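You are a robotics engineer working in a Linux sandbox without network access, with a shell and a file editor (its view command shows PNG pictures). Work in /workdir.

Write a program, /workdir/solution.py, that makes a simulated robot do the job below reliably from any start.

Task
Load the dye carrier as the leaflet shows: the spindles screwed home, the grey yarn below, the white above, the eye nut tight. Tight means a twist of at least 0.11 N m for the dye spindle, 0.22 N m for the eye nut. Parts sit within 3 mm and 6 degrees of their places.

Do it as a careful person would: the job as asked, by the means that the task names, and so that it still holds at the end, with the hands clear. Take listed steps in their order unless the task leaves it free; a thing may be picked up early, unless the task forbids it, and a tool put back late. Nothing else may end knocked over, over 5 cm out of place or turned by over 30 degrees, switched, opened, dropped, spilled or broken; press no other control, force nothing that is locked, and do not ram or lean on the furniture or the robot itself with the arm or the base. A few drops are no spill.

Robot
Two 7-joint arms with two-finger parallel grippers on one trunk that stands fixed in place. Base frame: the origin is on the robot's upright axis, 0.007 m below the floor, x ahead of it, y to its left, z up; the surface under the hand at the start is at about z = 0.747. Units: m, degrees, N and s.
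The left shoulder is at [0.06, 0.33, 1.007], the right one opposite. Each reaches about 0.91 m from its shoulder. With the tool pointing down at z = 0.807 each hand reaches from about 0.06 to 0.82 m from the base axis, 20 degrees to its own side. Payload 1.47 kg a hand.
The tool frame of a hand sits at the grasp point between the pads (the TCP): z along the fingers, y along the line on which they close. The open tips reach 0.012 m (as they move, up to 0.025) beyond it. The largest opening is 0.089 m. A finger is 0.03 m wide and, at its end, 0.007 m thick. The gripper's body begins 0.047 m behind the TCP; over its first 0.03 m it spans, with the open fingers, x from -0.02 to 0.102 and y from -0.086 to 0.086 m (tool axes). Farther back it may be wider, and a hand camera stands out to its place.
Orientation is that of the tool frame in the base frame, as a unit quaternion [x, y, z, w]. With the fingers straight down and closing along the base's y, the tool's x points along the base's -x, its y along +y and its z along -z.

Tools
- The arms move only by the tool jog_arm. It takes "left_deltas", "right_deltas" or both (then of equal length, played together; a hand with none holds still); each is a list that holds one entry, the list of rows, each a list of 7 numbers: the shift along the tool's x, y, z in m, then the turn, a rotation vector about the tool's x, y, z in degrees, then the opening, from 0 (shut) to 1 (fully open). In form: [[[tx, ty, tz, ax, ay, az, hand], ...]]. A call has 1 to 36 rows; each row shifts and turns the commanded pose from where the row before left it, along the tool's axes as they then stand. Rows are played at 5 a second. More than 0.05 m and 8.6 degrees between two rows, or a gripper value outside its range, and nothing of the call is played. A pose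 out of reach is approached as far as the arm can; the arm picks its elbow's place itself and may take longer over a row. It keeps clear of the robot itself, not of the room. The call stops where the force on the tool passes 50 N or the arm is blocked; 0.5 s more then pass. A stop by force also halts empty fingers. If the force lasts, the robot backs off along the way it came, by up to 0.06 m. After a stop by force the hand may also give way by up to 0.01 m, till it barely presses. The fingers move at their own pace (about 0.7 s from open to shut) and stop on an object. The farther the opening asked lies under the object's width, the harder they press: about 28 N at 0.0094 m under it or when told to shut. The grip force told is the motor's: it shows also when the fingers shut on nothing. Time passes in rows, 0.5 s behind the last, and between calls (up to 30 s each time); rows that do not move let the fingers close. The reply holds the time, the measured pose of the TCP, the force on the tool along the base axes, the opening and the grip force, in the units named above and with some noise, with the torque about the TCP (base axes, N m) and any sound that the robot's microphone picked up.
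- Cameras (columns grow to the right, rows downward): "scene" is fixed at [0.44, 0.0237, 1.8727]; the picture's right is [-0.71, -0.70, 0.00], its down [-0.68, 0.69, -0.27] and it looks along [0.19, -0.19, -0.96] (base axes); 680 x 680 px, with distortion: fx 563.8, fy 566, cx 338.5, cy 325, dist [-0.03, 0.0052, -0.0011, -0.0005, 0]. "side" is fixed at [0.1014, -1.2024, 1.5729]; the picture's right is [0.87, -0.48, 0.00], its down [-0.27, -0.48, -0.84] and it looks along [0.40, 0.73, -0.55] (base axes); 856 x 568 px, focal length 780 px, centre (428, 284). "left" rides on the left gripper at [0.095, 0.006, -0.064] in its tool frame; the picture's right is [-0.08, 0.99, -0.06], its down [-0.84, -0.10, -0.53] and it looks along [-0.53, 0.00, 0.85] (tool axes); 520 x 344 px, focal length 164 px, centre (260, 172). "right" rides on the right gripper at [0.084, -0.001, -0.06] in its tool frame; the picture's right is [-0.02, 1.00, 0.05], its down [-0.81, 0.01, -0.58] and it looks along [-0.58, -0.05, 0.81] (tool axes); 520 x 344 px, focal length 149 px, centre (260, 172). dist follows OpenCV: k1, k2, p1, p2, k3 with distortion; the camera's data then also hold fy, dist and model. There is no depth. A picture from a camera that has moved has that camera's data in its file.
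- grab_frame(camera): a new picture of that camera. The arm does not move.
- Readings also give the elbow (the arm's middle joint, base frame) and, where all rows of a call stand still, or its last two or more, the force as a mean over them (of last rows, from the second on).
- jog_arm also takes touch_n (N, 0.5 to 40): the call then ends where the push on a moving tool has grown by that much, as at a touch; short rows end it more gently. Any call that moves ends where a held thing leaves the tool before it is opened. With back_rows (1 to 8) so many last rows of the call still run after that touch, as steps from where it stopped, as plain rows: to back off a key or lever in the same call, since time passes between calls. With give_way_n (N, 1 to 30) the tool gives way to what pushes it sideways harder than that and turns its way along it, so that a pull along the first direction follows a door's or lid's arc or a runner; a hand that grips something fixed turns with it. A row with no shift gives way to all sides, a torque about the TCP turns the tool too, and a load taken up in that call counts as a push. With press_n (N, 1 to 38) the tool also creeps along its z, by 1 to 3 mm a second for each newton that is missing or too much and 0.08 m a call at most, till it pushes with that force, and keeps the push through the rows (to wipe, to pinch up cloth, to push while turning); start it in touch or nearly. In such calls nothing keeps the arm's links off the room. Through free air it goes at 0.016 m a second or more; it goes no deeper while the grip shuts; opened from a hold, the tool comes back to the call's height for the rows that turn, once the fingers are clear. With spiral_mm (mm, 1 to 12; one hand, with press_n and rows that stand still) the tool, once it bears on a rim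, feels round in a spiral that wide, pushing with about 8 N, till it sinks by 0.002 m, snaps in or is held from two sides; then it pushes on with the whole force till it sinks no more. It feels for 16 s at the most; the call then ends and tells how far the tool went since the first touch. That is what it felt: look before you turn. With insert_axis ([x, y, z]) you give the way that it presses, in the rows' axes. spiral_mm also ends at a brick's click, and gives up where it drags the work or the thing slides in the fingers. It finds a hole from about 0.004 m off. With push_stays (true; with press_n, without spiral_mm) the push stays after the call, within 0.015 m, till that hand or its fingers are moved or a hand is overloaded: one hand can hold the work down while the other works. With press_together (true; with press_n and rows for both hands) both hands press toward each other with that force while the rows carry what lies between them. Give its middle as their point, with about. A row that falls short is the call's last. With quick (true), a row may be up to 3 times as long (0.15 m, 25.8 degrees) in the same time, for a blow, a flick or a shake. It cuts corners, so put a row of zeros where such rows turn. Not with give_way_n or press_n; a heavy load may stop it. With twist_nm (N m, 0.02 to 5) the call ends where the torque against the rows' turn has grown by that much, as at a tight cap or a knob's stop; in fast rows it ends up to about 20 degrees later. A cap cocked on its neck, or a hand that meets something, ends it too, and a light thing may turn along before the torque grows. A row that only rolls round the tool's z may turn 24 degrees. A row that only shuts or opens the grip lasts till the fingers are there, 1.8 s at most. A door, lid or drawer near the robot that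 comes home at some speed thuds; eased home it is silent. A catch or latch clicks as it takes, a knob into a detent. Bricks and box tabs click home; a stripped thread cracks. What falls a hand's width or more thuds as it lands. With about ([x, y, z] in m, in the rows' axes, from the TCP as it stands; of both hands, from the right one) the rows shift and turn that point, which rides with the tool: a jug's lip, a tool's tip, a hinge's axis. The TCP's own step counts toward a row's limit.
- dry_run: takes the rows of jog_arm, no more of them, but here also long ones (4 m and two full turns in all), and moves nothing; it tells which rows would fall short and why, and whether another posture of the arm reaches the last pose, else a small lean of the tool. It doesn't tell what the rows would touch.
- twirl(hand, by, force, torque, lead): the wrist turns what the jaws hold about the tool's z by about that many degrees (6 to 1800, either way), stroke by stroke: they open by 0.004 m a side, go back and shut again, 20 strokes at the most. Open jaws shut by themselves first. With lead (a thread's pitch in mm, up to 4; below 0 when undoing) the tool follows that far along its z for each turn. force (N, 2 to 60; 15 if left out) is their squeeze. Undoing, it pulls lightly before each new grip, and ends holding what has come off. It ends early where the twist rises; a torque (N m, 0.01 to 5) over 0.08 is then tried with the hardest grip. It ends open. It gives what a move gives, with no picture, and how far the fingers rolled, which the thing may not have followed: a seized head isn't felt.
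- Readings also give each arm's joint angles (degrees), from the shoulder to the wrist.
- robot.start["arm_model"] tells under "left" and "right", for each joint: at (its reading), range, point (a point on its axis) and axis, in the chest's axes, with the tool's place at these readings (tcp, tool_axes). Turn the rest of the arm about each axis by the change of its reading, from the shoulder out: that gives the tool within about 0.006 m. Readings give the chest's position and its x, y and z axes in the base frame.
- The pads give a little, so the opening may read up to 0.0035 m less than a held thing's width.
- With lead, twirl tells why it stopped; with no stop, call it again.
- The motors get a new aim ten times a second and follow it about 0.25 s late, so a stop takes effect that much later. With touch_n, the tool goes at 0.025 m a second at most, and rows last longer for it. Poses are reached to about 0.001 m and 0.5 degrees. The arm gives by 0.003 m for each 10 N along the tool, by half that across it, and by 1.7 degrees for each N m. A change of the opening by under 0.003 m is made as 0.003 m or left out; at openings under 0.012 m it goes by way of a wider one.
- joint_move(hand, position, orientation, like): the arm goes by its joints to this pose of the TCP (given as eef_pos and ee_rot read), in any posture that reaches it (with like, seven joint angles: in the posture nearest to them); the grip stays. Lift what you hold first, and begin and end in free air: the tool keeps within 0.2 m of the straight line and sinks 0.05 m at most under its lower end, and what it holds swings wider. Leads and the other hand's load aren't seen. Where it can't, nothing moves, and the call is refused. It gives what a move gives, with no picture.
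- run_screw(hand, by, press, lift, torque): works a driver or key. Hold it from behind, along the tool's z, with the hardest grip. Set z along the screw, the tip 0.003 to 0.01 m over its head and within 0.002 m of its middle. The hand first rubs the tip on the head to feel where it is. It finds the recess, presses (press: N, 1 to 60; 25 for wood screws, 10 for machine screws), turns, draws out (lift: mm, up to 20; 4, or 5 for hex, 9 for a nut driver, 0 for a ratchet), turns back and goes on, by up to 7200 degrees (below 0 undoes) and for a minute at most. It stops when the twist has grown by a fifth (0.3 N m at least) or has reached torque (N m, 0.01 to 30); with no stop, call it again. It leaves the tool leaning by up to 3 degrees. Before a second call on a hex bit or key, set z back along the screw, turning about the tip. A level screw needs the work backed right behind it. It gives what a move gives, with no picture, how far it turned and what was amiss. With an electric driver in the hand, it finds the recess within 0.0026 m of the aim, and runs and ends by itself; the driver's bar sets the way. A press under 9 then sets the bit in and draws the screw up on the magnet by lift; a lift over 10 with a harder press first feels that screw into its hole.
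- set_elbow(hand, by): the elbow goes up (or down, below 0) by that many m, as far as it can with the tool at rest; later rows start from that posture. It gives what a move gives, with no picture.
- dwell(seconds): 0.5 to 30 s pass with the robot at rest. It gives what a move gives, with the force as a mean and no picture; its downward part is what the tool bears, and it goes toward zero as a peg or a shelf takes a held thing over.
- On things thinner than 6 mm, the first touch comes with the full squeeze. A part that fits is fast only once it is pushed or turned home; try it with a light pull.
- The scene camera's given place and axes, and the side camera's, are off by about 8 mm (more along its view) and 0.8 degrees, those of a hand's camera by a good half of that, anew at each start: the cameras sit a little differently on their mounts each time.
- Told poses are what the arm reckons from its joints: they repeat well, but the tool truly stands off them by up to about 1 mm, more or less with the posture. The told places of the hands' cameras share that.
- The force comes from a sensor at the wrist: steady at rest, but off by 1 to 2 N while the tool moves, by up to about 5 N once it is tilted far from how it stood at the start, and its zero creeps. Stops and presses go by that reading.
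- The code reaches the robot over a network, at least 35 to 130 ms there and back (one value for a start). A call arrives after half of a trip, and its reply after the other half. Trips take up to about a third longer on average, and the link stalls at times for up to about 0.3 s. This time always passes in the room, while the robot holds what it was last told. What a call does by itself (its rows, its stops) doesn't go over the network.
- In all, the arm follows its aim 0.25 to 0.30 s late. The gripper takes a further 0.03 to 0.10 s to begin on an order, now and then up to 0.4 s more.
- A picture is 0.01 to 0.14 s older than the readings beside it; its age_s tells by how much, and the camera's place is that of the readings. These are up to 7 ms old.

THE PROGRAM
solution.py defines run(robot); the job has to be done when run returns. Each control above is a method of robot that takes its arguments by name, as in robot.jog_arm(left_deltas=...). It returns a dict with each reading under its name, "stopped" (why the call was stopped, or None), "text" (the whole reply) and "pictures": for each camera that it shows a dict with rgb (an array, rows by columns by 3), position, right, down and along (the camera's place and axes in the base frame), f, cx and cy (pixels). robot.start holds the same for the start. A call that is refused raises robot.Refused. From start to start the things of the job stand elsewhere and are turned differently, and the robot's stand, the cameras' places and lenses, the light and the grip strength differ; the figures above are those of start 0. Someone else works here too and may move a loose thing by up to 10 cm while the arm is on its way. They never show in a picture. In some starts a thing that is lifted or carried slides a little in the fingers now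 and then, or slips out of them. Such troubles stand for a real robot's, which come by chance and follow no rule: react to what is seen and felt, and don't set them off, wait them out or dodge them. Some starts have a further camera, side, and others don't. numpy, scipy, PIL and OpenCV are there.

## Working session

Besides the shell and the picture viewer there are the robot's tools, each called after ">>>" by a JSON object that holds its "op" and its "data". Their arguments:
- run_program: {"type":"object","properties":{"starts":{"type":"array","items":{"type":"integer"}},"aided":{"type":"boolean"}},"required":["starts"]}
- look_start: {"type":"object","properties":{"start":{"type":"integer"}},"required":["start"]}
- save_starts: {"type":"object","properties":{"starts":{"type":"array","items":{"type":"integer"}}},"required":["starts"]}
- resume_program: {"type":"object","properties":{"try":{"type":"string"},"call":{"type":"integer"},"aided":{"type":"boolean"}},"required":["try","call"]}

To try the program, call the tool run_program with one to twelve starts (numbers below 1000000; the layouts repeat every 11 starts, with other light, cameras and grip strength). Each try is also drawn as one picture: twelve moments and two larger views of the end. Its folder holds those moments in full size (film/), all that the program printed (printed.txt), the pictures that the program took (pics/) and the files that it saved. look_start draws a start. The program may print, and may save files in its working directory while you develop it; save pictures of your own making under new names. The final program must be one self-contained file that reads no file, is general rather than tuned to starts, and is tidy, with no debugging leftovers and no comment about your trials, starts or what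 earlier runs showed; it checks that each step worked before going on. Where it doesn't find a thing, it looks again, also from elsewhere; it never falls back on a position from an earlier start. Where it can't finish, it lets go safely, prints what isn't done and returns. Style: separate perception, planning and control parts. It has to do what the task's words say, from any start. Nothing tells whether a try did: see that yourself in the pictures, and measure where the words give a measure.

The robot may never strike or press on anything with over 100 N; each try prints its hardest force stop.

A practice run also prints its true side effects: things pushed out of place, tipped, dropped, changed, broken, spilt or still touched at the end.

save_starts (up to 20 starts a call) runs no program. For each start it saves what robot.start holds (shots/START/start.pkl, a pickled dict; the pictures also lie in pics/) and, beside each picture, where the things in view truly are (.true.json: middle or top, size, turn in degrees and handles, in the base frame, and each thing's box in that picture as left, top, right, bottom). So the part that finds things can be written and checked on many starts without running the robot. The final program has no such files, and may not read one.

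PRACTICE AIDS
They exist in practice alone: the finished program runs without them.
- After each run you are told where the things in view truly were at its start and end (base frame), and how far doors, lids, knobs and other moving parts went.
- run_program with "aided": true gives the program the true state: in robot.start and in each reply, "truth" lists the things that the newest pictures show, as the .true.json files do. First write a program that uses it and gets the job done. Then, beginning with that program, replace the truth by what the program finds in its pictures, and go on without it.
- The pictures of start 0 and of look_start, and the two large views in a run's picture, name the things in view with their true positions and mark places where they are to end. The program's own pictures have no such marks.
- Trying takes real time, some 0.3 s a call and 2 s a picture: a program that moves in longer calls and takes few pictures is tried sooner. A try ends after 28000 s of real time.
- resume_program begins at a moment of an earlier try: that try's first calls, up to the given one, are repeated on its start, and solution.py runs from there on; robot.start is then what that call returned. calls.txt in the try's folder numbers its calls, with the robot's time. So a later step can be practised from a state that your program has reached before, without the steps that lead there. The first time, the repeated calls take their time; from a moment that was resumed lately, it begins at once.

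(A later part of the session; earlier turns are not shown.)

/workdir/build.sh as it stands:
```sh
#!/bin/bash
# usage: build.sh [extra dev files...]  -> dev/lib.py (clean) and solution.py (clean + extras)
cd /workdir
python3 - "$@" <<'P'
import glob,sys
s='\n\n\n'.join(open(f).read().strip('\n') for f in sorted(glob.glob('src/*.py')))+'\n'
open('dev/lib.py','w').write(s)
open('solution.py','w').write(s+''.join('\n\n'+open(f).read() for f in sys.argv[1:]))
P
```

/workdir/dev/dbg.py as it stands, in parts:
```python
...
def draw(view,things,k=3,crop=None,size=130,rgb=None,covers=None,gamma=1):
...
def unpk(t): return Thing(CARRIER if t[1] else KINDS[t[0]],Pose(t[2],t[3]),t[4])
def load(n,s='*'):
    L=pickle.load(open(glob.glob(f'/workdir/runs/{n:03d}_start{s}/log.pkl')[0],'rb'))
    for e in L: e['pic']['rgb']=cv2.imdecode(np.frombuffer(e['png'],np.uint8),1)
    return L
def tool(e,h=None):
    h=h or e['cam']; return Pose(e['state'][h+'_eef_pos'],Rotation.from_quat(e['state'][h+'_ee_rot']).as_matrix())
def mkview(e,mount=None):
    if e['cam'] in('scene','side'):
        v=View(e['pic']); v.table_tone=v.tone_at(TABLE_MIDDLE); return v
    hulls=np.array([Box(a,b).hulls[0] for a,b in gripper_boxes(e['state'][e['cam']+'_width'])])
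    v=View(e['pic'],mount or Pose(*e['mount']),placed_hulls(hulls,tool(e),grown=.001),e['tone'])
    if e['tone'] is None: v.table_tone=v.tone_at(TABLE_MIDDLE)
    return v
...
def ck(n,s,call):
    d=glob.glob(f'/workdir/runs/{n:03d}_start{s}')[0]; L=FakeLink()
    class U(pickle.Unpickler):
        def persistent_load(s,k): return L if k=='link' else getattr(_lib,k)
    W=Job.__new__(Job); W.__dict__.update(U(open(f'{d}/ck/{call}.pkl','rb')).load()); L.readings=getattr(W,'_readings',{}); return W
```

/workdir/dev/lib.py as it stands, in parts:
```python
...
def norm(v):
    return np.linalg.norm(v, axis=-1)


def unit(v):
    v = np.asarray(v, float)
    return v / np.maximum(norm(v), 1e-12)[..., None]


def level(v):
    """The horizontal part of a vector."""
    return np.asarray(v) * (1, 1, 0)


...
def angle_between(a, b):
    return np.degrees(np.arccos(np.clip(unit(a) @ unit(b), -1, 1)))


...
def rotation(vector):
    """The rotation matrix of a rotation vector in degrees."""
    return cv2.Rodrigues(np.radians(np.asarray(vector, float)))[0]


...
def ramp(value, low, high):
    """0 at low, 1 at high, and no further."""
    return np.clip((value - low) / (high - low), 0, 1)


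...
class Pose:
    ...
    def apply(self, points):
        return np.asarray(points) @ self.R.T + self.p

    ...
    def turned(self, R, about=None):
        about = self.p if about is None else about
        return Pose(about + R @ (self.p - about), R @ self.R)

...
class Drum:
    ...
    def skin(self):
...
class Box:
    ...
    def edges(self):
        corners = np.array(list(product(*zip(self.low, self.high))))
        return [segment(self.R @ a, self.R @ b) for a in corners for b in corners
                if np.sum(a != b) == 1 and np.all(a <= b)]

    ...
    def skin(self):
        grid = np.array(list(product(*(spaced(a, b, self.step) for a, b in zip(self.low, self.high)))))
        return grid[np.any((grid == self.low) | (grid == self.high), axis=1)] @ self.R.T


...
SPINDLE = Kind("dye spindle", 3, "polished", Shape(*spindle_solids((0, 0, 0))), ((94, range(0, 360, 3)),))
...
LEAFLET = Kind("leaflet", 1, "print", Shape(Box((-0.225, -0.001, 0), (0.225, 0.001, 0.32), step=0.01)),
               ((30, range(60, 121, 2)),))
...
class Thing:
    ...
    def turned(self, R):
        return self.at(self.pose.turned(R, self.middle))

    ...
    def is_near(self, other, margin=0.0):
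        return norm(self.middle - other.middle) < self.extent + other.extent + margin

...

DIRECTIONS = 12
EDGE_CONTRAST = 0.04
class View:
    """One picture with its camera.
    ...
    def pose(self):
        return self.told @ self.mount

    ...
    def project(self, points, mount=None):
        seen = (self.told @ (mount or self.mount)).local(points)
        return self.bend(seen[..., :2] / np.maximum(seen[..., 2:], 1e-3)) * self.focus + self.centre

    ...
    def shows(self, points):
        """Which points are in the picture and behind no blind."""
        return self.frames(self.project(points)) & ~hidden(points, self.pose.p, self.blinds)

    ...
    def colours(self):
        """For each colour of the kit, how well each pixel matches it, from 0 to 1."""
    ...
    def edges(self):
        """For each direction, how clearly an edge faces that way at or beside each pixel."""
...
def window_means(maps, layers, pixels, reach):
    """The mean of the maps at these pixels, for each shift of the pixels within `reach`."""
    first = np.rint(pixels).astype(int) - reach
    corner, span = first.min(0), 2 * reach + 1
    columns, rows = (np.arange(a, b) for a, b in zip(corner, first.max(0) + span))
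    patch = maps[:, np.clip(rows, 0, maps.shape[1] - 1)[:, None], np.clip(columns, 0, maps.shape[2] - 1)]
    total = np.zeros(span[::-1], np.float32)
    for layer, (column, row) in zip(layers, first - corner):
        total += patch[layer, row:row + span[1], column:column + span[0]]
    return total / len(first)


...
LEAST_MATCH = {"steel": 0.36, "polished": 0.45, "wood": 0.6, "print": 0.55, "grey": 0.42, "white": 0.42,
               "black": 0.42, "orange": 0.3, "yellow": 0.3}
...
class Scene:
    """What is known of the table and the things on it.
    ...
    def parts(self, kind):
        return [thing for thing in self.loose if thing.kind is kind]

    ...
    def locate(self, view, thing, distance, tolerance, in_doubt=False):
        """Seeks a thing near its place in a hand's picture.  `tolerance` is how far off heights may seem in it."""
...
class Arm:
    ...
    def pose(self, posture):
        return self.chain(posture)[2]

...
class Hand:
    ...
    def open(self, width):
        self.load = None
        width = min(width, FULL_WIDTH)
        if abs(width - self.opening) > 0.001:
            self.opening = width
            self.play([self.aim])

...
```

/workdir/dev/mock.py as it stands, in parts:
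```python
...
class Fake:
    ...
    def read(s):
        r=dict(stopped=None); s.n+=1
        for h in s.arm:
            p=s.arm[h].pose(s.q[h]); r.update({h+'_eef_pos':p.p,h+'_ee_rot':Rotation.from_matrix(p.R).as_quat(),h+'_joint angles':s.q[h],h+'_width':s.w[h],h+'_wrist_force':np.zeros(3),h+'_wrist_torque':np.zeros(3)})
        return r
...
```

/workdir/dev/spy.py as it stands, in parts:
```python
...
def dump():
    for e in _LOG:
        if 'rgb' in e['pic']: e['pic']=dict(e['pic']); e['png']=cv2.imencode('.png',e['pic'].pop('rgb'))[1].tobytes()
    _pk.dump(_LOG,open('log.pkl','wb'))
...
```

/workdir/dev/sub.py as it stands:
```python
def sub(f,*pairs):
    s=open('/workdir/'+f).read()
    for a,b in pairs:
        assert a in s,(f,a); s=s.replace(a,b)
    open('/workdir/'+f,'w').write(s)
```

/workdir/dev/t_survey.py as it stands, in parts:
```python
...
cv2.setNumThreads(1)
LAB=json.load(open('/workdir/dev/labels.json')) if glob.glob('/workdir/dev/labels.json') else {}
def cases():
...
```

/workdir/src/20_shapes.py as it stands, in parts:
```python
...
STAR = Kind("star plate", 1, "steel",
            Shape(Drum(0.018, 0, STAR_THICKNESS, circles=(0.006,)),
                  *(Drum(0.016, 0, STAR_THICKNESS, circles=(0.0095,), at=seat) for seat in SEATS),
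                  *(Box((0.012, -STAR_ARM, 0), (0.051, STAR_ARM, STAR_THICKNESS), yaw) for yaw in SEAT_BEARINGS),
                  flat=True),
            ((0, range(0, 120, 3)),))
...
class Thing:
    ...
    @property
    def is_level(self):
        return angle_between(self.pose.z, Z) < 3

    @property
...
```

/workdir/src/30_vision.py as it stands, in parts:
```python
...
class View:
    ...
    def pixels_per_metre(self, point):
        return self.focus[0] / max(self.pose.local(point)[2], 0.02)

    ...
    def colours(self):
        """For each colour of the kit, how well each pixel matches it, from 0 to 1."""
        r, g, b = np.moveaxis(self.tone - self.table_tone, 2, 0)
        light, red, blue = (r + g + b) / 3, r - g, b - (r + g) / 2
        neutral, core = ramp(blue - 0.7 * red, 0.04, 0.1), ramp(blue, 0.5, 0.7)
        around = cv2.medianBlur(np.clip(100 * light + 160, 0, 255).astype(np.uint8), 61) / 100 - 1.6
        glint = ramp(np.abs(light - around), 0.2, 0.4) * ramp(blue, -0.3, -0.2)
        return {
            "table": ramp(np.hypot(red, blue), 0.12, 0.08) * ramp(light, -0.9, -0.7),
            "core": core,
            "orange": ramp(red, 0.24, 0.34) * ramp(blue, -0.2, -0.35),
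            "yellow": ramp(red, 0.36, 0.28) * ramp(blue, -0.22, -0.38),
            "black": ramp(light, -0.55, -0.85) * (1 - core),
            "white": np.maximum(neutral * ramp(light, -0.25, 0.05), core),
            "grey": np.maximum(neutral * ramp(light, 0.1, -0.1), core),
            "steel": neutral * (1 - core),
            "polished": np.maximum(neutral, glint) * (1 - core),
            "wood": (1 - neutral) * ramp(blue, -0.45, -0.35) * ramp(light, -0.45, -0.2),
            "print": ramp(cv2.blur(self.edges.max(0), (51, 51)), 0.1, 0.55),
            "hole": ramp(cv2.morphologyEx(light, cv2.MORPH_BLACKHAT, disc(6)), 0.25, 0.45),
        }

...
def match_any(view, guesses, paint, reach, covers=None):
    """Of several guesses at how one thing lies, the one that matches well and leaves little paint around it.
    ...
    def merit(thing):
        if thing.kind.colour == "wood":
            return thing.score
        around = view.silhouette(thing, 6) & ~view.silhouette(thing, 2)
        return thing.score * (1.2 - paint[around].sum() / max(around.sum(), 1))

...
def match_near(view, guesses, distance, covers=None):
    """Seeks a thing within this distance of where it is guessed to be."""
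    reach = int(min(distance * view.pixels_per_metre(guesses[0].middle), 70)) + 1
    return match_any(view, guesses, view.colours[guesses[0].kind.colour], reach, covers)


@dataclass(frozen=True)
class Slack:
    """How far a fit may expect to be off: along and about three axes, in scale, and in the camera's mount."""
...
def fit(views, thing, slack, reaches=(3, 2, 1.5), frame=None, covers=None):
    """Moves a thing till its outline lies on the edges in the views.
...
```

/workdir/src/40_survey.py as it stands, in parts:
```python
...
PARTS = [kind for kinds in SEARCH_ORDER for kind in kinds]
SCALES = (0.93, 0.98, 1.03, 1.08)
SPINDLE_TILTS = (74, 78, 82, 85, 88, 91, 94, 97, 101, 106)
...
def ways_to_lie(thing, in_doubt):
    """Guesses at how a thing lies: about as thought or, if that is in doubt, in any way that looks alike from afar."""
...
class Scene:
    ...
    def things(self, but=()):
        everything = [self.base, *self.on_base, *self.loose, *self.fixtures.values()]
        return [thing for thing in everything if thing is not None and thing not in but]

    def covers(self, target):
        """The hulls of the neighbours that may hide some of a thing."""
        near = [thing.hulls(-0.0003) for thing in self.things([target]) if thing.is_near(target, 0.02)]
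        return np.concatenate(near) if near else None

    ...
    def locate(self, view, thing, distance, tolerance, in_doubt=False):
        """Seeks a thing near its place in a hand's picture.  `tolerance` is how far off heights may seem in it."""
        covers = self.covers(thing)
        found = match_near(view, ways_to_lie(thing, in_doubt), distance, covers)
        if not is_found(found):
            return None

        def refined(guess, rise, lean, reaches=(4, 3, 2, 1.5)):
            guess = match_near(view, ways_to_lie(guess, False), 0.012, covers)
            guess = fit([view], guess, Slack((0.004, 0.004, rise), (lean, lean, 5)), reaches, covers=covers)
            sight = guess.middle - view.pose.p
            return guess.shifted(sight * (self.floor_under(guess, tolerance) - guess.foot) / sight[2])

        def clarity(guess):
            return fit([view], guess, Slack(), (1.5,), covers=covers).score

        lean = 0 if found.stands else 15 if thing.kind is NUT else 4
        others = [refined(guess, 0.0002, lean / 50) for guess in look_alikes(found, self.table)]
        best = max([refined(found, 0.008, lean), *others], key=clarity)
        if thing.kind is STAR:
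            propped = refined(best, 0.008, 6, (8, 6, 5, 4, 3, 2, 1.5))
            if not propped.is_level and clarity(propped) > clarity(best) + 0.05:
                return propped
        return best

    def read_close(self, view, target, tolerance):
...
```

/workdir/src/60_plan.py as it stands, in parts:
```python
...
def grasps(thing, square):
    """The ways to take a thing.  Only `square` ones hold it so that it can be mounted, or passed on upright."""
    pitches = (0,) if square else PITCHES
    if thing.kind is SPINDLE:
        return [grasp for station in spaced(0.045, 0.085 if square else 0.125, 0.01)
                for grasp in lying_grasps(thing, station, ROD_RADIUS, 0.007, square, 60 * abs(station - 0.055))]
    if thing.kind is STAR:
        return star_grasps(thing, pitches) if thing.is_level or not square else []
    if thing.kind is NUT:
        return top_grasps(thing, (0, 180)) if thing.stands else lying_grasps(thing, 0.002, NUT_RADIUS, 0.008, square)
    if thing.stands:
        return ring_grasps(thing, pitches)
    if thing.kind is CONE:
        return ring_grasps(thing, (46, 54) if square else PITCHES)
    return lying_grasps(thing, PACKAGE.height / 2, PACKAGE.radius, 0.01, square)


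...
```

View /workdir/v/a.png

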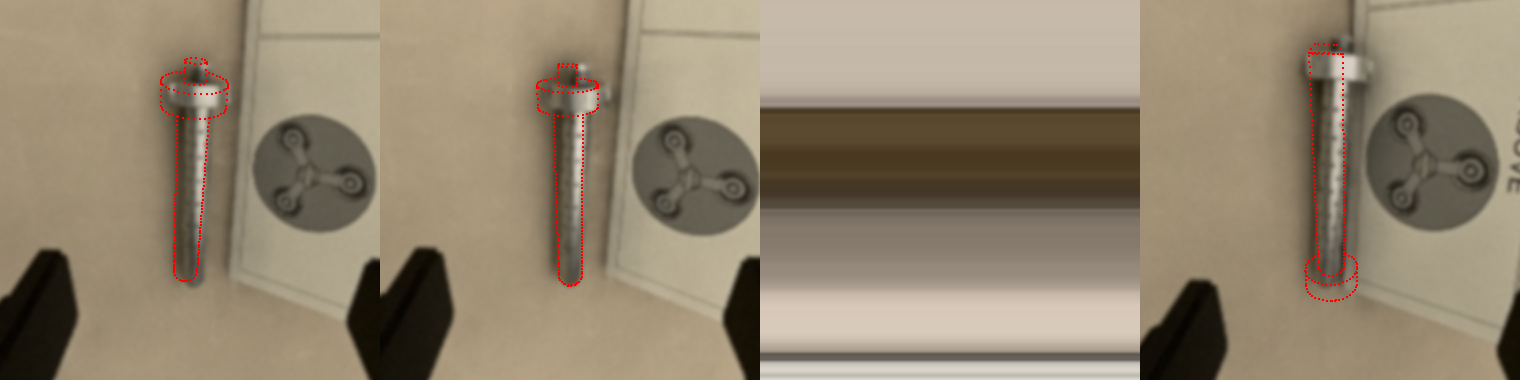

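```bash
cd /workdir && cat dev/t_close.py | cut -c1-250; cat > /tmp/a.py <<'P'
exec(open('/workdir/dev/dbg.py').read())
L=load(28,24); ims=[]
for c in (178,194,321):
    W=ck(28,24,f'{c}m'); sc=W.scene
    e=[e for e in L if e['n']<=c and 'pick' in e['tag']][-1]; v=mkview(e)
    t=min(sc.parts(SPINDLE),key=lambda t:norm(t.middle-tool(e).p))
    print([x for x in e['truth'] if 'spindle' in x['name']],np.exp(v.table_tone))
    x,y=v.project(t.middle).astype(int); sl=np.s_[y-85:y+60,x-25:x+30]
    raw=e['pic']['rgb'][sl].astype(float)*1.4
    col=np.dstack([v.edges[0][sl],v.edges[6][sl],0*v.edges[6][sl]])*255
    for im in (raw,col,np.dstack([v.colours['polished'][sl],v.colours['steel'][sl],v.colours['steel'][sl]])*255):
        ims.append(cv2.resize(np.clip(im,0,255).astype(np.uint8),None,fx=3.4,fy=3.4,interpolation=cv2.INTER_CUBIC))
cv2.imwrite('/workdir/v/a.png',np.hstack(ims)[:,:,::-1])
P
python3 /tmp/a.py
```

```text
exec(open('/workdir/dev/dbg.py').read())
import lib,inspect,re
old=open('/tmp/lib_old.py').read()
import textwrap
ns=dict(vars(lib)); exec(textwrap.dedent(old[old.index('    def locate'):old.index('    def read_close')]),ns); exec(old[old.index('def read_load'):old.index('# ====',old.index('def read_load'))],ns)
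kind=KINDS[sys.argv[1]]; out=[]
for d in sorted(glob.glob('/workdir/runs/02[56]_*')):
    n,s=re.findall(r'(\d+)_start(\d+)',d)[0]
    for i,e in enumerate(load(int(n),s)):
        tr=[np.array(t['centre']) for t in e['truth'] or [] if kind.name.split()[-1] in t['name']]
        er=lambda t:'' if t is None or not tr or norm(min((c-t.middle for c in tr),key=norm))>.03 else f' e{norm(min((c-t.middle for c in tr),key=norm))*1000:.1f}'
        if sys.argv[2]=='see' and 'pick' in e['tag'] and not e['load']:
            S=Scene(); th=[unpk(t) for t in e['things']]; S.base=th[0]; S.loose=th[1:]; S.table=e['table']; T=tool(e)
            t=min(th,key=lambda t:norm(t.middle-T.apply((0,0,.095))))
            if t.kind is not kind: continue
            v=mkview(e); t0=time.time(); b=S.locate(v,t,.02,.005,True); dt=time.time()-t0; a=ns['locate'](S,v,t,.02,.005,True)
        elif sys.argv[2]=='load' and e['load'] and e['load'][0]==kind.name:
            v=mkview(e); l=unpk(e['load']); T=tool(e); t0=time.time(); b=read_load(v,l,T); dt=time.time()-t0; a=ns['read_load'](v,l,T); a,b=a.at(T@a.pose),b.at(T@b.pose)
        else: continue
        if a is None or b is None: out.append(f'{s}/{i} none'); continue
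        dd=norm(a.point([0*Z,.1*Z])-b.point([0*Z,.1*Z])).max()
        out.append(f'{b.score:.2f}{er(b)}' if dd<.0015 else f'[{s}/{i} {a.score:.2f}{er(a)} -> {b.score:.2f}{er(b)} d{dd*1000:.0f} tilt{angle_between(a.pose.z,Z):.0f}>{angle_between(b.pose.z,Z):.0f}]')
print(sys.argv[1:],f'{dt:.1f}s',' | '.join(out))
[{'name': 'dye spindle', 'centre': [0.846, -0.055, 0.753], 'size': [0.032, 0.032, 0.147], 'yaw': -8.0, 'tilt': 94, 'foot_top_z': [0.729, 0.777]}] [182.6924 165.0308 136.6647]
[{'name': 'dye spindle', 'centre': [0.846, -0.055, 0.753], 'size': [0.032, 0.032, 0.147], 'yaw': -8.0, 'tilt': 94, 'foot_top_z': [0.729, 0.777]}] [182.6924 165.0308 136.6647]
[{'name': 'dye spindle', 'centre': [0.867, -0.053, 0.753], 'size': [0.032, 0.032, 0.147], 'yaw': 3.0, 'tilt': 94, 'foot_top_z': [0.731, 0.776]}] [182.6924 165.0308 136.6647]
```

View /workdir/v/a.png

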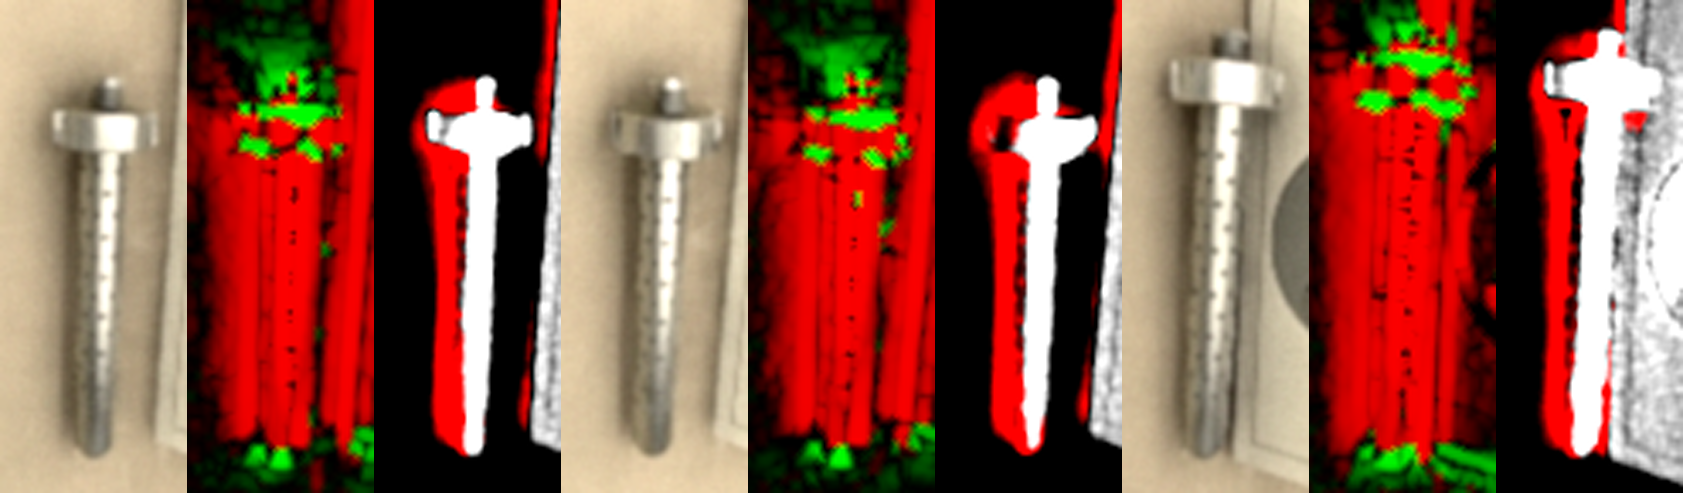

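```bash
cd /workdir && cat > dev/mk_spin.py <<'P'
exec(open('/workdir/dev/dbg.py').read())
import re
LAB=json.load(open('/workdir/dev/labels.json')); D=[]
for d in sorted(glob.glob('/workdir/runs/02[5-9]_*')+glob.glob('/workdir/runs/03*')):
    n,s=map(int,re.findall(r'(\d+)_start(\d+)',d)[0])
    try: L=pickle.load(open(d+'/log.pkl','rb'))
    except FileNotFoundError: continue
    for i,e in enumerate(L):
        if not e['tag'].startswith('pick/look_from') : continue
        th=[unpk(t) for t in e['things']]; T=tool(e)
        for tr in [t for t in e['truth'] or [] if 'spindle' in t['name'] and 60<t.get('tilt',0)<120]:
            c=np.array(tr['centre']); sp=[t for t in th if t.kind is SPINDLE and norm(t.middle-c)<.025]
            if not sp: continue
            e['pic']['rgb']=cv2.imdecode(np.frombuffer(e['png'],np.uint8),1); v=mkview(e); del e['pic']['rgb']
            tg=min(th[1:],key=lambda t:norm(t.middle-T.apply((0,0,.095))))
            if tg is sp[0] or sp[0].is_near(tg,.08) and v.shows(sp[0].skin[::10]).mean()>.7: D.append((f'{n}/{s}/{i}',e,th.index(sp[0]),tr,tg is sp[0]))
pickle.dump(D,open('/tmp/spin.pkl','wb')); print(len(D),sum(d[4] for d in D))
P
python3 dev/mk_spin.py
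cat > dev/t_spin.py <<'P'
exec(open('/workdir/dev/dbg.py').read())
import lib
cv2.setNumThreads(1)
if len(sys.argv)>1: exec(open(sys.argv[1]).read(),vars(lib))
E=[]; bad=[]; t0=time.time()
for name,e,k,tr,tg in pickle.load(open('/tmp/spin.pkl','rb')):
    e['pic']['rgb']=cv2.imdecode(np.frombuffer(e['png'],np.uint8),1); v=mkview(e); cal=norm(e['mount'][0])>0
    S=Scene(); th=[unpk(t) for t in e['things']]; S.base=th[0]; S.loose=th[1:]; S.table=e['table']
    f=S.locate(v,th[k],.02,.005 if cal else .02,tg)
    if f is None: bad.append(f'{name}{"T"*tg} none'); continue
    d=f.middle-tr['centre']; a=unit(level(f.pose.z)); er=(abs(d@np.cross(Z,a))*1000,abs(d@a)*1000,abs(d[2])*1000,abs(angle_between(f.pose.z,Z)-tr['tilt']))
    if cal: E.append((*er,f.score,tg))
    if er[0]>(3 if cal else 6) or er[1]>(5 if cal else 8) or er[3]>2.5: bad.append(f'{name}{"T"*tg}{"u"*(not cal)} '+'%.0f,%.0f,%.0f,t%.0f'%er+f' {f.score:.2f}')
E=np.array(E)
for tg in(1,0): x=E[E[:,5]==tg]; print('T' if tg else 'n',len(x),'lat,ax,z,tilt,sc med',np.median(x,0)[:5].round(2),'p90',np.percentile(x,90,0)[:4].round(1),'max',x.max(0)[:4].round(1),'minsc',x[:,4].min().round(2))
print(f'{time.time()-t0:.0f}s',' | '.join(bad))
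P
python3 dev/t_spin.py
```

```text
55 44
T 40 lat,ax,z,tilt,sc med [0.49 0.53 0.76 0.77 0.81] p90 [5.3 1.6 4.9 3.9] max [12.5  7.4 16.4 16. ] minsc 0.54
n 8 lat,ax,z,tilt,sc med [0.32 0.58 0.74 0.41 0.8 ] p90 [1.6 1.  2.5 2.9] max [3.2 1.  4.7 5. ] minsc 0.68
20s 27/16/19 3,0,1,t1 0.80 | 27/17/3Tu 1,4,3,t3 0.75 | 28/22/19T 3,0,1,t2 0.55 | 28/23/23 0,0,5,t5 0.81 | 28/24/18T 12,7,15,t12 0.63 | 28/24/20T 8,0,15,t12 0.63 | 28/24/21T 7,2,4,t3 0.61 | 28/24/22T 5,2,2,t1 0.64 | 28/24/33T 2,7,16,t16 0.54 | 28/24/34T 9,4,12,t12 0.55 | 28/28/2u 10,5,1,t0 0.84 | 28/28/5u 7,4,3,t3 0.76 | 28/28/6Tu 6,0,3,t3 0.73
```

```bash
cd /workdir && cat > dev/mk_spin.py <<'P'
exec(open('/workdir/dev/dbg.py').read())
import re
D=[]; P={}
for d in sorted(glob.glob('/workdir/runs/02[5-9]_*')+glob.glob('/workdir/runs/03*')):
    n,s=map(int,re.findall(r'(\d+)_start(\d+)',d)[0])
    try: L=pickle.load(open(d+'/log.pkl','rb'))
    except FileNotFoundError: continue
    for i,e in enumerate(L):
        if not e['tag'].startswith('pick/look_from') : continue
        th=[unpk(t) for t in e['things']]; T=tool(e); tg=min(th[1:],key=lambda t:norm(t.middle-T.apply((0,0,.095))))
        for sp in [t for t in th if t.kind is SPINDLE and not t.stands and t.is_near(tg,.08)]:
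            e['pic']['rgb']=cv2.imdecode(np.frombuffer(e['png'],np.uint8),1); v=mkview(e); del e['pic']['rgb']
            if tg is not sp and v.shows(sp.skin[::10]).mean()<.7: continue
            tr=[t for t in e['truth'] or [] if 'spindle' in t['name'] and 60<t.get('tilt',0)<120 and norm(sp.middle-t['centre'])<.025]
            item=[f'{n}/{s}/{i}',e,th.index(sp),tr[0] if tr else None,tg is sp]
            if tr: D.append(item); continue
            S=Scene(); S.base=th[0]; S.loose=th[1:]; S.table=e['table']; f=S.locate(v,sp,.02,.005,False)
            if f: P.setdefault(s%11,[]).append((item,f.middle-S.table*Z,angle_between(f.pose.z,Z),(n,s)))
for lay,C in P.items():
    for item,m,t,_ in C:
        near=[c for c in C if norm(c[1]-m)<.02]; med=np.median([c[1] for c in near],0); good=[c for c in near if norm(c[1]-med)<.002]
        if len({c[3] for c in good})>=2 and len(good)>=3:
            item[3]=dict(centre=np.median([c[1] for c in good],0)+item[1]['table']*Z,tilt=np.median([c[2] for c in good])); item[0]+='~'; D.append(item)
pickle.dump(D,open('/tmp/spin.pkl','wb')); print(len(D),sum(d[4] for d in D))
P
python3 dev/mk_spin.py
cat > /tmp/vA.py <<'P'
_col=View.colours.func
def colours(self):
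    c=_col(self); c['polished']=np.maximum(c['steel'],.35*c['polished']); return c
View.colours=cached_property(colours); View.colours.__set_name__(View,'colours'); LEAST_MATCH['polished']=.3
P
cat > /tmp/vB.py <<'P'
def edges(self):
    def grad(im):
        gx, gy = (cv2.Sobel(im, -1, *order, scale=1 / 8) for order in ((1, 0), (0, 1)))
        return gx,gy
    gx,gy=grad(self.relief); sx,sy=(cv2.medianBlur(cv2.medianBlur(g,5),5) for g in(gx,gy)); gx,gy=gx-.8*sx,gy-.8*sy
    xx, xy, yy = (cv2.GaussianBlur((a * b).sum(2), (0, 0), 0.7) for a, b in ((gx, gx), (gx, gy), (gy, gy)))
    strength = np.sqrt(np.hypot(xx - yy, 2 * xy))
    strength = strength ** 2 / (strength ** 2 + (EDGE_CONTRAST / 2) ** 2)
    facing = np.arctan2(2 * xy, xx - yy) / 2
    maps = [strength * ramp(np.abs(np.cos(facing - np.pi * k / DIRECTIONS)), 0.85, 0.97) for k in range(DIRECTIONS)]
    return np.array([(m + cv2.dilate(m, np.ones((3, 3), np.uint8))) / 2 for m in maps])
View.edges=cached_property(edges); View.edges.__set_name__(View,'edges'); LEAST_MATCH['polished']=.2
P
cat /tmp/vA.py /tmp/vB.py > /tmp/vC.py; echo > /tmp/v0.py; export OMP_NUM_THREADS=1 OPENBLAS_NUM_THREADS=1; for v in 0 A B C; do echo $v; done | xargs -P2 -I{} sh -c 'python3 dev/t_spin.py /tmp/v{}.py > /tmp/o{}.txt'; tail -n 5 /tmp/o[0ABC].txt
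```

```text
88 63
==> /tmp/o0.txt <==
T 59 lat,ax,z,tilt,sc med [0.35 0.46 0.55 0.43 0.82] p90 [2.2 1.3 1.6 1.4] max [12.5  7.4 16.4 16. ] minsc 0.54
n 22 lat,ax,z,tilt,sc med [0.63 0.74 0.74 0.71 0.8 ] p90 [3.  2.5 4.6 4.8] max [3.5 8.4 9.1 9. ] minsc 0.66
32s 27/16/19 3,0,1,t1 0.80 | 27/17/3Tu 1,4,3,t3 0.75 | 28/22/19T 3,0,1,t2 0.55 | 28/23/23 0,0,5,t5 0.81 | 28/24/18T 12,7,15,t12 0.63 | 28/24/20T 8,0,15,t12 0.63 | 28/24/21T 7,2,4,t3 0.61 | 28/24/22T 5,2,2,t1 0.64 | 28/24/33T 2,7,16,t16 0.54 | 28/24/34T 9,4,12,t12 0.55 | 28/28/2u 10,5,1,t0 0.84 | 28/28/5u 7,4,3,t3 0.76 | 28/28/6Tu 6,0,3,t3 0.73 | 26/19/27~ 3,1,0,t0 0.97 | 27/19/19~ 3,2,0,t0 0.95 | 27/19/24~ 2,0,2,t3 0.79 | 28/19/18~ 0,5,4,t3 0.76 | 28/19/19~ 3,0,9,t9 0.77 | 28/30/19~ 2,8,9,t9 0.69 | 27/11/15~ 2,3,3,t3 0.80 | 28/22/13~ 0,2,3,t3 0.71

==> /tmp/oA.txt <==
T 59 lat,ax,z,tilt,sc med [0.33 0.46 0.51 0.27 0.83] p90 [1.2 1.1 1.3 1.2] max [ 9.2  4.5 12.3 12. ] minsc 0.52
n 22 lat,ax,z,tilt,sc med [0.72 0.66 0.58 0.46 0.8 ] p90 [3.  1.9 3.1 2.9] max [3.5 2.6 9.1 9. ] minsc 0.67
32s 27/16/19 3,0,1,t1 0.80 | 27/17/3Tu 1,4,3,t3 0.73 | 28/22/19T 4,0,1,t0 0.52 | 28/23/35T 0,2,3,t4 0.76 | 28/24/22T 2,1,3,t3 0.68 | 28/24/34T 9,5,12,t12 0.58 | 28/28/2u 9,6,3,t3 0.88 | 28/28/5u 7,4,3,t3 0.78 | 28/28/6Tu 6,0,3,t3 0.72 | 26/19/27~ 3,1,0,t0 0.96 | 27/19/19~ 3,2,0,t0 0.95 | 28/19/19~ 3,0,9,t9 0.77 | 27/11/15~ 1,2,3,t3 0.79 | 28/22/13~ 0,2,3,t3 0.72

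==> /tmp/oB.txt <==
T 59 lat,ax,z,tilt,sc med [0.34 0.47 0.5  0.43 0.83] p90 [1.5 1.6 1.8 1.8] max [12.2  8.8 14.6 12. ] minsc 0.54
n 22 lat,ax,z,tilt,sc med [0.76 0.86 0.32 0.44 0.8 ] p90 [3.2 1.9 3.2 3. ] max [ 4.3  2.6 12.6 12. ] minsc 0.66
32s 27/16/19 3,0,1,t1 0.80 | 27/17/3Tu 1,4,3,t3 0.73 | 28/22/19T 3,3,4,t3 0.55 | 28/23/35T 0,2,3,t4 0.73 | 28/24/18T 12,9,15,t12 0.63 | 28/24/21T 8,2,9,t7 0.63 | 28/24/33T 12,3,4,t3 0.60 | 28/24/34T 7,4,9,t9 0.54 | 28/25/13 1,0,3,t3 0.71 | 28/28/2u 9,7,3,t3 0.87 | 28/28/5u 7,4,3,t3 0.77 | 26/19/27~ 4,1,0,t0 0.98 | 27/19/19~ 3,2,0,t0 0.95 | 28/19/19~ 4,2,13,t12 0.74 | 27/11/15~ 2,3,3,t3 0.80 | 28/22/13~ 3,1,9,t9 0.67

==> /tmp/oC.txt <==
T 59 lat,ax,z,tilt,sc med [0.34 0.48 0.5  0.43 0.83] p90 [1.2 1.2 1.3 1.3] max [ 5.1  4.8 12.3 12. ] minsc 0.55
n 22 lat,ax,z,tilt,sc med [0.7  0.66 0.64 0.54 0.8 ] p90 [3.  1.8 3.3 3. ] max [3.7 5.1 9.1 9. ] minsc 0.65
33s 27/16/19 3,0,1,t1 0.80 | 27/17/3Tu 1,4,3,t3 0.73 | 28/22/19T 3,3,4,t3 0.55 | 28/23/35T 0,2,3,t4 0.73 | 28/24/21T 3,1,9,t7 0.64 | 28/24/34T 5,5,12,t12 0.56 | 28/28/2u 9,7,3,t3 0.87 | 28/28/5u 7,4,3,t3 0.77 | 26/19/27~ 4,1,0,t0 0.98 | 27/19/19~ 3,2,0,t0 0.96 | 28/19/18~ 1,0,4,t3 0.79 | 28/19/19~ 3,2,9,t9 0.76 | 27/11/15~ 2,2,3,t3 0.80 | 28/22/13~ 0,5,3,t3 0.65
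```

```bash
cd /workdir && python3 - <<'P'
exec(open('dev/sub.py').read())
sub('src/30_vision.py',
('''            "wood": (1''','''            "skylit": np.maximum(neutral, 0.35 * glint) * (1 - core),
            "wood": (1'''),
('''    """Seeks a thing within this distance of where it is guessed to be."""
    reach = int(min(distance * view.pixels_per_metre(guesses[0].middle), 70)) + 1
    return match_any(view, guesses, view.colours[guesses[0].kind.colour], reach, covers)
''','''    """Seeks a thing within this distance of where it is guessed to be.

    A spindle is told from its own shadow by its upper side, which mirrors the light from above.
    """
    kind, reach = guesses[0].kind, int(min(distance * view.pixels_per_metre(guesses[0].middle), 70)) + 1
    return match_any(view, guesses, view.colours["skylit" if kind is SPINDLE else kind.colour], reach, covers)
'''))
sub('src/40_survey.py',
('''        def clarity(guess):
            return fit([view], guess, Slack(), (1.5,), covers=covers).score
''','''        def merit(guess):
            clarity = fit([view], guess, Slack(), (1.5,), covers=covers).score
            return clarity + MW * match_near(view, [guess], 0, covers).score - PEN * ramp(guess.propping, 1, 3)
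'''),
('''        best = max([refined(found, 0.008, lean), *others], key=clarity)
        if thing.kind is STAR:
            propped = refined(best, 0.008, 6, (8, 6, 5, 4, 3, 2, 1.5))
            if not propped.is_level and clarity(propped) > clarity(best) + 0.05:
                return propped
        return best
''','''        if thing.kind is STAR:
            propped = refined(found, 0.008, 6, (8, 6, 5, 4, 3, 2, 1.5))
            others = [propped] if propped.propping > 3 else []
        return max([refined(found, 0.008, lean), *others], key=merit)
'''),
('SCALES = (0.93','MW, PEN = 1, 0.1\nSCALES = (0.93'))
sub('src/20_shapes.py',('''    def is_level(self):
        return angle_between(self.pose.z, Z) < 3
''','''    def propping(self):
        """By what angle it is off its nearest way of lying on a bare table."""
        return min(abs(angle_between(self.pose.z, Z) - tilt) for tilt, _ in self.kind.rests)
'''))
sub('src/60_plan.py',('if thing.is_level or not square','if thing.propping < 3 or not square'))
sub('dev/t_spin.py',("if f is None:","M.append(match_near(v,ways_to_lie(th[k],tg),.02,S.covers(th[k])).score)\n    if f is None:"),("E=[];","E=[]; M=[];"),("print(f'{time","print(np.sort(M)[:8].round(2),np.median(M).round(2),f'{time"))
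P
./build.sh; export OMP_NUM_THREADS=1 OPENBLAS_NUM_THREADS=1; echo "MW,PEN=1,.1" > /tmp/v0.py;  echo "MW,PEN=.5,.08" > /tmp/vA.py;  echo "MW,PEN=2,.12" > /tmp/vB.py; echo "MW,PEN=1,.04" > /tmp/vC.py; for v in 0 A B C; do echo $v; done | xargs -P2 -I{} sh -c 'python3 dev/t_spin.py /tmp/v{}.py > /tmp/o{}.txt'; tail -n 5 /tmp/o[0ABC].txt; python3 -c "
import pickle,collections
print(collections.Counter(round(d[3]['tilt']) for d in pickle.load(open('/tmp/spin.pkl','rb'))))"
```

```text
==> /tmp/o0.txt <==
T 59 lat,ax,z,tilt,sc med [0.3  0.48 0.53 0.43 0.83] p90 [1.2 1.5 1.4 1.3] max [13.1  2.6 20.5 20. ] minsc 0.52
n 22 lat,ax,z,tilt,sc med [0.94 0.8  0.58 0.41 0.8 ] p90 [3.4 2.2 3.5 4. ] max [3.9 2.6 9.1 9. ] minsc 0.65
[0.43 0.54 0.54 0.55 0.56 0.56 0.57 0.57] 0.69 33s 27/16/19 3,0,1,t1 0.80 | 28/22/19T 4,0,1,t0 0.52 | 28/23/23 2,1,3,t4 0.79 | 28/23/30 4,1,3,t4 0.65 | 28/23/35T 0,2,3,t4 0.76 | 28/24/22T 5,2,2,t1 0.64 | 28/24/34T 13,3,20,t20 0.55 | 28/28/2 none | 28/28/5u 7,4,3,t3 0.78 | 26/19/27~ 3,1,0,t0 0.96 | 28/19/19~ 3,0,9,t9 0.77 | 27/11/15~ 2,3,3,t3 0.80 | 28/22/13~ 3,1,9,t9 0.68 | 28/22/18~T 0,2,9,t9 0.65 | 28/22/25~T 0,2,9,t9 0.60

==> /tmp/oA.txt <==
T 59 lat,ax,z,tilt,sc med [0.3  0.51 0.53 0.43 0.83] p90 [1.2 1.5 1.4 1.3] max [ 9.2  4.5 12.3 12. ] minsc 0.52
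n 22 lat,ax,z,tilt,sc med [0.94 0.8  0.58 0.41 0.8 ] p90 [3.4 2.2 8.1 8.5] max [3.9 4.4 9.1 9. ] minsc 0.65
[0.43 0.54 0.54 0.55 0.56 0.56 0.57 0.57] 0.69 31s 27/16/19 3,0,1,t1 0.80 | 28/22/19T 4,0,1,t0 0.52 | 28/23/23 2,1,3,t4 0.79 | 28/23/30 4,1,3,t4 0.65 | 28/23/35T 0,2,3,t4 0.76 | 28/24/22T 5,2,2,t1 0.64 | 28/24/34T 9,5,12,t12 0.58 | 28/28/2 none | 28/28/5u 7,4,3,t3 0.78 | 26/19/27~ 3,1,0,t0 0.96 | 28/19/19~ 3,0,9,t9 0.77 | 27/11/15~ 2,4,9,t9 0.73 | 28/22/13~ 3,1,9,t9 0.68 | 28/22/18~T 0,2,9,t9 0.65 | 28/22/25~T 0,2,9,t9 0.60

==> /tmp/oB.txt <==
T 59 lat,ax,z,tilt,sc med [0.34 0.48 0.52 0.42 0.83] p90 [1.2 1.2 1.3 1.2] max [13.1  2.6 20.5 20. ] minsc 0.52
n 22 lat,ax,z,tilt,sc med [0.94 0.8  0.41 0.37 0.8 ] p90 [2.8 2.2 3.5 3.9] max [3.5 2.6 9.1 9. ] minsc 0.67
[0.43 0.54 0.54 0.55 0.56 0.56 0.57 0.57] 0.69 31s 27/16/19 3,0,1,t0 0.78 | 28/22/19T 4,0,1,t0 0.52 | 28/23/23 2,1,3,t4 0.79 | 28/23/35T 0,2,3,t4 0.76 | 28/24/22T 4,1,1,t0 0.58 | 28/24/34T 13,3,20,t20 0.55 | 28/28/2 none | 28/28/5u 7,4,3,t3 0.78 | 26/19/27~ 3,1,0,t0 0.96 | 28/19/19~ 3,0,9,t9 0.77 | 27/11/15~ 2,3,3,t3 0.80 | 28/22/13~ 3,1,9,t9 0.68 | 28/22/18~T 0,2,9,t9 0.65

==> /tmp/oC.txt <==
T 59 lat,ax,z,tilt,sc med [0.33 0.46 0.51 0.43 0.83] p90 [1.2 1.1 1.3 1.2] max [13.1  2.6 20.5 20. ] minsc 0.52
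n 22 lat,ax,z,tilt,sc med [0.83 0.79 0.58 0.37 0.8 ] p90 [2.8 2.3 3.1 2.9] max [3.5 2.6 9.1 9. ] minsc 0.67
[0.43 0.54 0.54 0.55 0.56 0.56 0.57 0.57] 0.69 33s 27/16/19 3,0,1,t1 0.80 | 28/22/19T 4,0,1,t0 0.52 | 28/23/23 2,1,3,t4 0.79 | 28/23/35T 0,2,3,t4 0.76 | 28/24/22T 2,1,3,t3 0.68 | 28/24/34T 13,3,20,t20 0.55 | 28/28/2 none | 28/28/5u 7,4,3,t3 0.78 | 28/28/6Tu 6,0,3,t3 0.72 | 26/19/27~ 3,1,0,t0 0.96 | 28/19/19~ 3,0,9,t9 0.77 | 27/11/15~ 2,3,3,t3 0.80
Counter({94: 75, 85: 6, 90: 5, 89: 1, 83: 1})
```

```bash
cd /workdir && python3 - <<'P'
exec(open('dev/sub.py').read())
sub('src/40_survey.py',
('''            return clarity + MW * match_near(view, [guess], 0, covers).score - PEN * ramp(guess.propping, 1, 3)
''','''            return clarity + MW * match_near(view, [guess], 0, covers).score - PEN * alone * ramp(guess.propping, 0, 3)
'''),
('''        lean = 0 if found.stands else 15''','''        footprint = cKDTree(found.skin[:, :2])
        alone = all(footprint.query(other.skin[:, :2])[0].min() > 0.006
                    for other in self.things([thing]) if other.kind is not LEAFLET and other.is_near(found))
        lean = 0 if found.stands else 15'''),
('reaches=(4, 3, 2, 1.5)):','reaches=None):\n            reaches = reaches or RE'),
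('MW, PEN = 1, 0.1','MW, PEN, RE = 1, 0.25, (4, 3, 2, 1.5)'))
sub('dev/t_spin.py',("if er[0]>(3","if tg and er[0]>3: IM.append(draw(v,[f],k=2,crop=f.middle,size=170))\n    if er[0]>(3"),("E=[];","E=[]; IM=[];"),("E=np.array(E)","E=np.array(E); IM and cv2.imwrite('/workdir/v/a.png',np.hstack(IM[:5])[:,:,::-1])"))
P
./build.sh; export OMP_NUM_THREADS=1 OPENBLAS_NUM_THREADS=1; echo "RE=(2,1.5)" > /tmp/v0.py;  echo "MW=2;PEN=.35;RE=(2.5,2,1.5)" > /tmp/vA.py;  cat > /tmp/vB.py <<'P'
def relief(self):
    r, g, b = np.moveaxis(self.tone, 2, 0)
    return np.dstack([.6*(r + g + b) / 3, r - g, 3 * (b - (r + g) / 2)])
View.relief=cached_property(relief); View.relief.__set_name__(View,'relief')
P
echo "" > /tmp/vC.py; for v in 0 A B C; do echo $v; done | xargs -P2 -I{} sh -c 'python3 dev/t_spin.py /tmp/v{}.py > /tmp/o{}.txt'; tail -n 5 /tmp/o[0ABC].txt;  python3 dev/t_spin.py > /dev/null
```

```text
==> /tmp/o0.txt <==
T 59 lat,ax,z,tilt,sc med [0.33 0.57 0.5  0.02 0.81] p90 [1.2 1.2 0.8 0.4] max [3.2 2.9 1.3 1. ] minsc 0.45
n 22 lat,ax,z,tilt,sc med [1.04 0.86 0.65 0.24 0.79] p90 [2.8 2.  3.5 3.9] max [3.8 2.6 9.1 9. ] minsc 0.64
[0.43 0.54 0.54 0.55 0.56 0.56 0.57 0.57] 0.69 26s 27/16/19 4,0,1,t0 0.79 | 28/23/23 2,1,3,t4 0.77 | 28/24/22T 3,1,1,t0 0.53 | 28/28/2 none | 28/28/5u 6,4,3,t3 0.75 | 26/19/27~ 3,1,0,t0 0.96 | 27/19/24~ 2,2,2,t3 0.82 | 28/19/19~ 3,1,9,t9 0.75 | 27/11/15~ 2,2,3,t3 0.77 | 28/22/13~ 0,0,9,t9 0.70

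==> /tmp/oA.txt <==
T 59 lat,ax,z,tilt,sc med [0.3  0.57 0.51 0.02 0.81] p90 [1.2 1.1 0.8 0.4] max [3.5 3.  1.5 1. ] minsc 0.43
n 22 lat,ax,z,tilt,sc med [0.87 0.7  0.58 0.14 0.8 ] p90 [2.8 2.4 3.3 3. ] max [3.8 3.6 9.1 9. ] minsc 0.64
[0.43 0.54 0.54 0.55 0.56 0.56 0.57 0.57] 0.69 29s 27/16/19 4,0,1,t0 0.79 | 28/23/23 2,1,3,t4 0.79 | 28/24/22T 4,1,1,t0 0.57 | 28/28/2 none | 28/28/5u 7,4,3,t3 0.78 | 26/19/27~ 3,1,0,t0 0.96 | 28/19/19~ 3,0,9,t9 0.77 | 27/11/15~ 2,2,3,t3 0.80 | 28/22/13~ 0,4,3,t3 0.64

==> /tmp/oB.txt <==
T 59 lat,ax,z,tilt,sc med [0.79 0.73 0.51 0.01 0.7 ] p90 [1.7 1.4 1.  0.9] max [ 2.4  7.8 16.5 16. ] minsc 0.49
n 22 lat,ax,z,tilt,sc med [1.1  0.59 0.24 0.27 0.77] p90 [2.7 2.7 3.1 2.9] max [4.8 5.5 8.6 9. ] minsc 0.51
[0.47 0.47 0.56 0.58 0.58 0.6  0.6  0.62] 0.74 32s 28/23/23 1,1,3,t4 0.77 | 28/24/33T 2,8,16,t16 0.62 | 28/28/2u 10,5,1,t0 0.82 | 28/28/5u 7,2,1,t0 0.66 | 26/19/27~ 3,1,0,t0 0.97 | 28/19/19~ 5,5,0,t0 0.51 | 27/11/15~ 2,2,3,t3 0.91 | 27/11/20~T 1,3,9,t9 0.79 | 28/22/13~ 0,0,9,t9 0.90

==> /tmp/oC.txt <==
T 59 lat,ax,z,tilt,sc med [0.33 0.54 0.51 0.02 0.81] p90 [1.2 1.1 0.8 0.4] max [4.  3.1 1.5 1. ] minsc 0.5
n 22 lat,ax,z,tilt,sc med [0.84 0.68 0.41 0.14 0.8 ] p90 [2.8 2.3 1.5 2. ] max [3.5 2.6 9.1 9. ] minsc 0.67
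[0.43 0.54 0.54 0.55 0.56 0.56 0.57 0.57] 0.69 31s 27/16/19 3,0,1,t0 0.78 | 28/22/19T 4,0,1,t0 0.52 | 28/24/22T 4,1,1,t0 0.58 | 28/24/34T 3,3,1,t0 0.50 | 28/28/2 none | 28/28/5u 7,4,1,t0 0.64 | 26/19/27~ 3,1,0,t0 0.96 | 28/19/19~ 3,0,9,t9 0.77 | 27/11/15~ 2,3,3,t3 0.80
```

View /workdir/v/a.png

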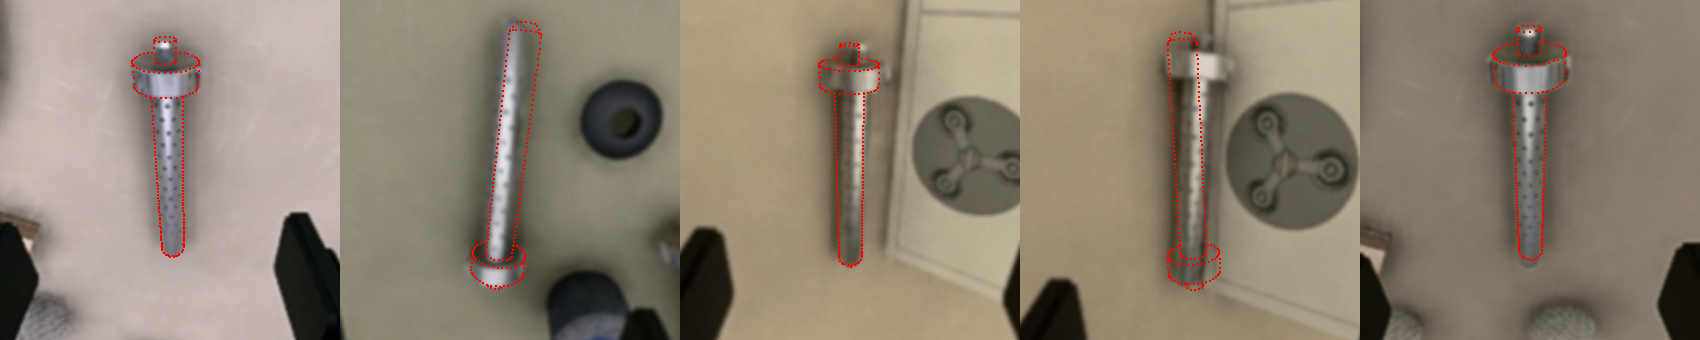

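```bash
cd /workdir && python3 - <<'P'
exec(open('dev/sub.py').read())
sub('src/30_vision.py',
('''    """The mean of the maps at these pixels, for each shift of the pixels within `reach`."""
''','''    """The mean of the maps at these pixels, for each shift of the pixels within `reach`.

    A pixel counts for more the fewer others share its map, so that a rod's ends aren't outweighed by its sides.
    """
    weights = np.bincount(layers)[layers] ** -WP
'''),
('''    for layer, (column, row) in zip(layers, first - corner):
        total += patch[layer, row:row + span[1], column:column + span[0]]
    return total / len(first)
''','''    for layer, weight, (column, row) in zip(layers, weights.tolist(), first - corner):
        total += weight * patch[layer, row:row + span[1], column:column + span[0]]
    return total / weights.sum()
'''),('DIRECTIONS = 12','WP = 0.5\nDIRECTIONS = 12'))
P
cat > /tmp/flip.py <<'P'
exec(open('/workdir/dev/dbg.py').read())
import lib
R={}
for name,e,k,tr,tg in pickle.load(open('/tmp/spin.pkl','rb')):
    if not tg: continue
    e['pic']['rgb']=cv2.imdecode(np.frombuffer(e['png'],np.uint8),1); v=mkview(e)
    S=Scene(); th=[unpk(t) for t in e['things']]; S.base=th[0]; S.loose=th[1:]; S.table=e['table']; t=th[k]
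    if name in('28/24/33','28/24/34') and t.pose.z[1]>0: t=t.turned(rotation(180*Z))
    for w in(0.,.4,.7,1.):
        lib.WP=w; a,b=(match_near(v,ways_to_lie(x,False),.02,S.covers(th[k])).score for x in(t,t.turned(rotation(180*Z)))); R.setdefault(w,[]).append((round(a-b,2),round(a,2),name))
for w,r in R.items(): print(w,sorted(r)[:6],np.median([x[0] for x in r]),min(x[1] for x in r))
P
./build.sh; python3 /tmp/flip.py
```

```text
0.0 [(-0.06, 0.48, '28/24/34'), (0.04, 0.56, '26/14/29'), (0.08, 0.58, '27/20/20~'), (0.08, 0.6, '28/19/24~'), (0.1, 0.56, '28/28/6'), (0.1, 0.65, '28/22/19')] 0.19 0.48
0.4 [(-0.04, 0.42, '28/24/34'), (0.06, 0.52, '26/14/29'), (0.09, 0.59, '28/22/19'), (0.12, 0.57, '27/20/20~'), (0.13, 0.5, '28/24/33'), (0.13, 0.55, '28/22/18~')] 0.23 0.42
0.7 [(-0.02, 0.39, '28/24/34'), (0.04, 0.56, '28/22/19'), (0.07, 0.49, '26/14/29'), (0.13, 0.47, '28/24/33'), (0.14, 0.52, '28/22/18~'), (0.14, 0.58, '27/17/25~')] 0.25 0.39
1.0 [(0.01, 0.37, '28/24/34'), (0.02, 0.56, '28/22/19'), (0.09, 0.46, '26/14/29'), (0.13, 0.47, '28/24/33'), (0.15, 0.57, '27/17/25~'), (0.17, 0.52, '28/22/18~')] 0.27 0.37
```

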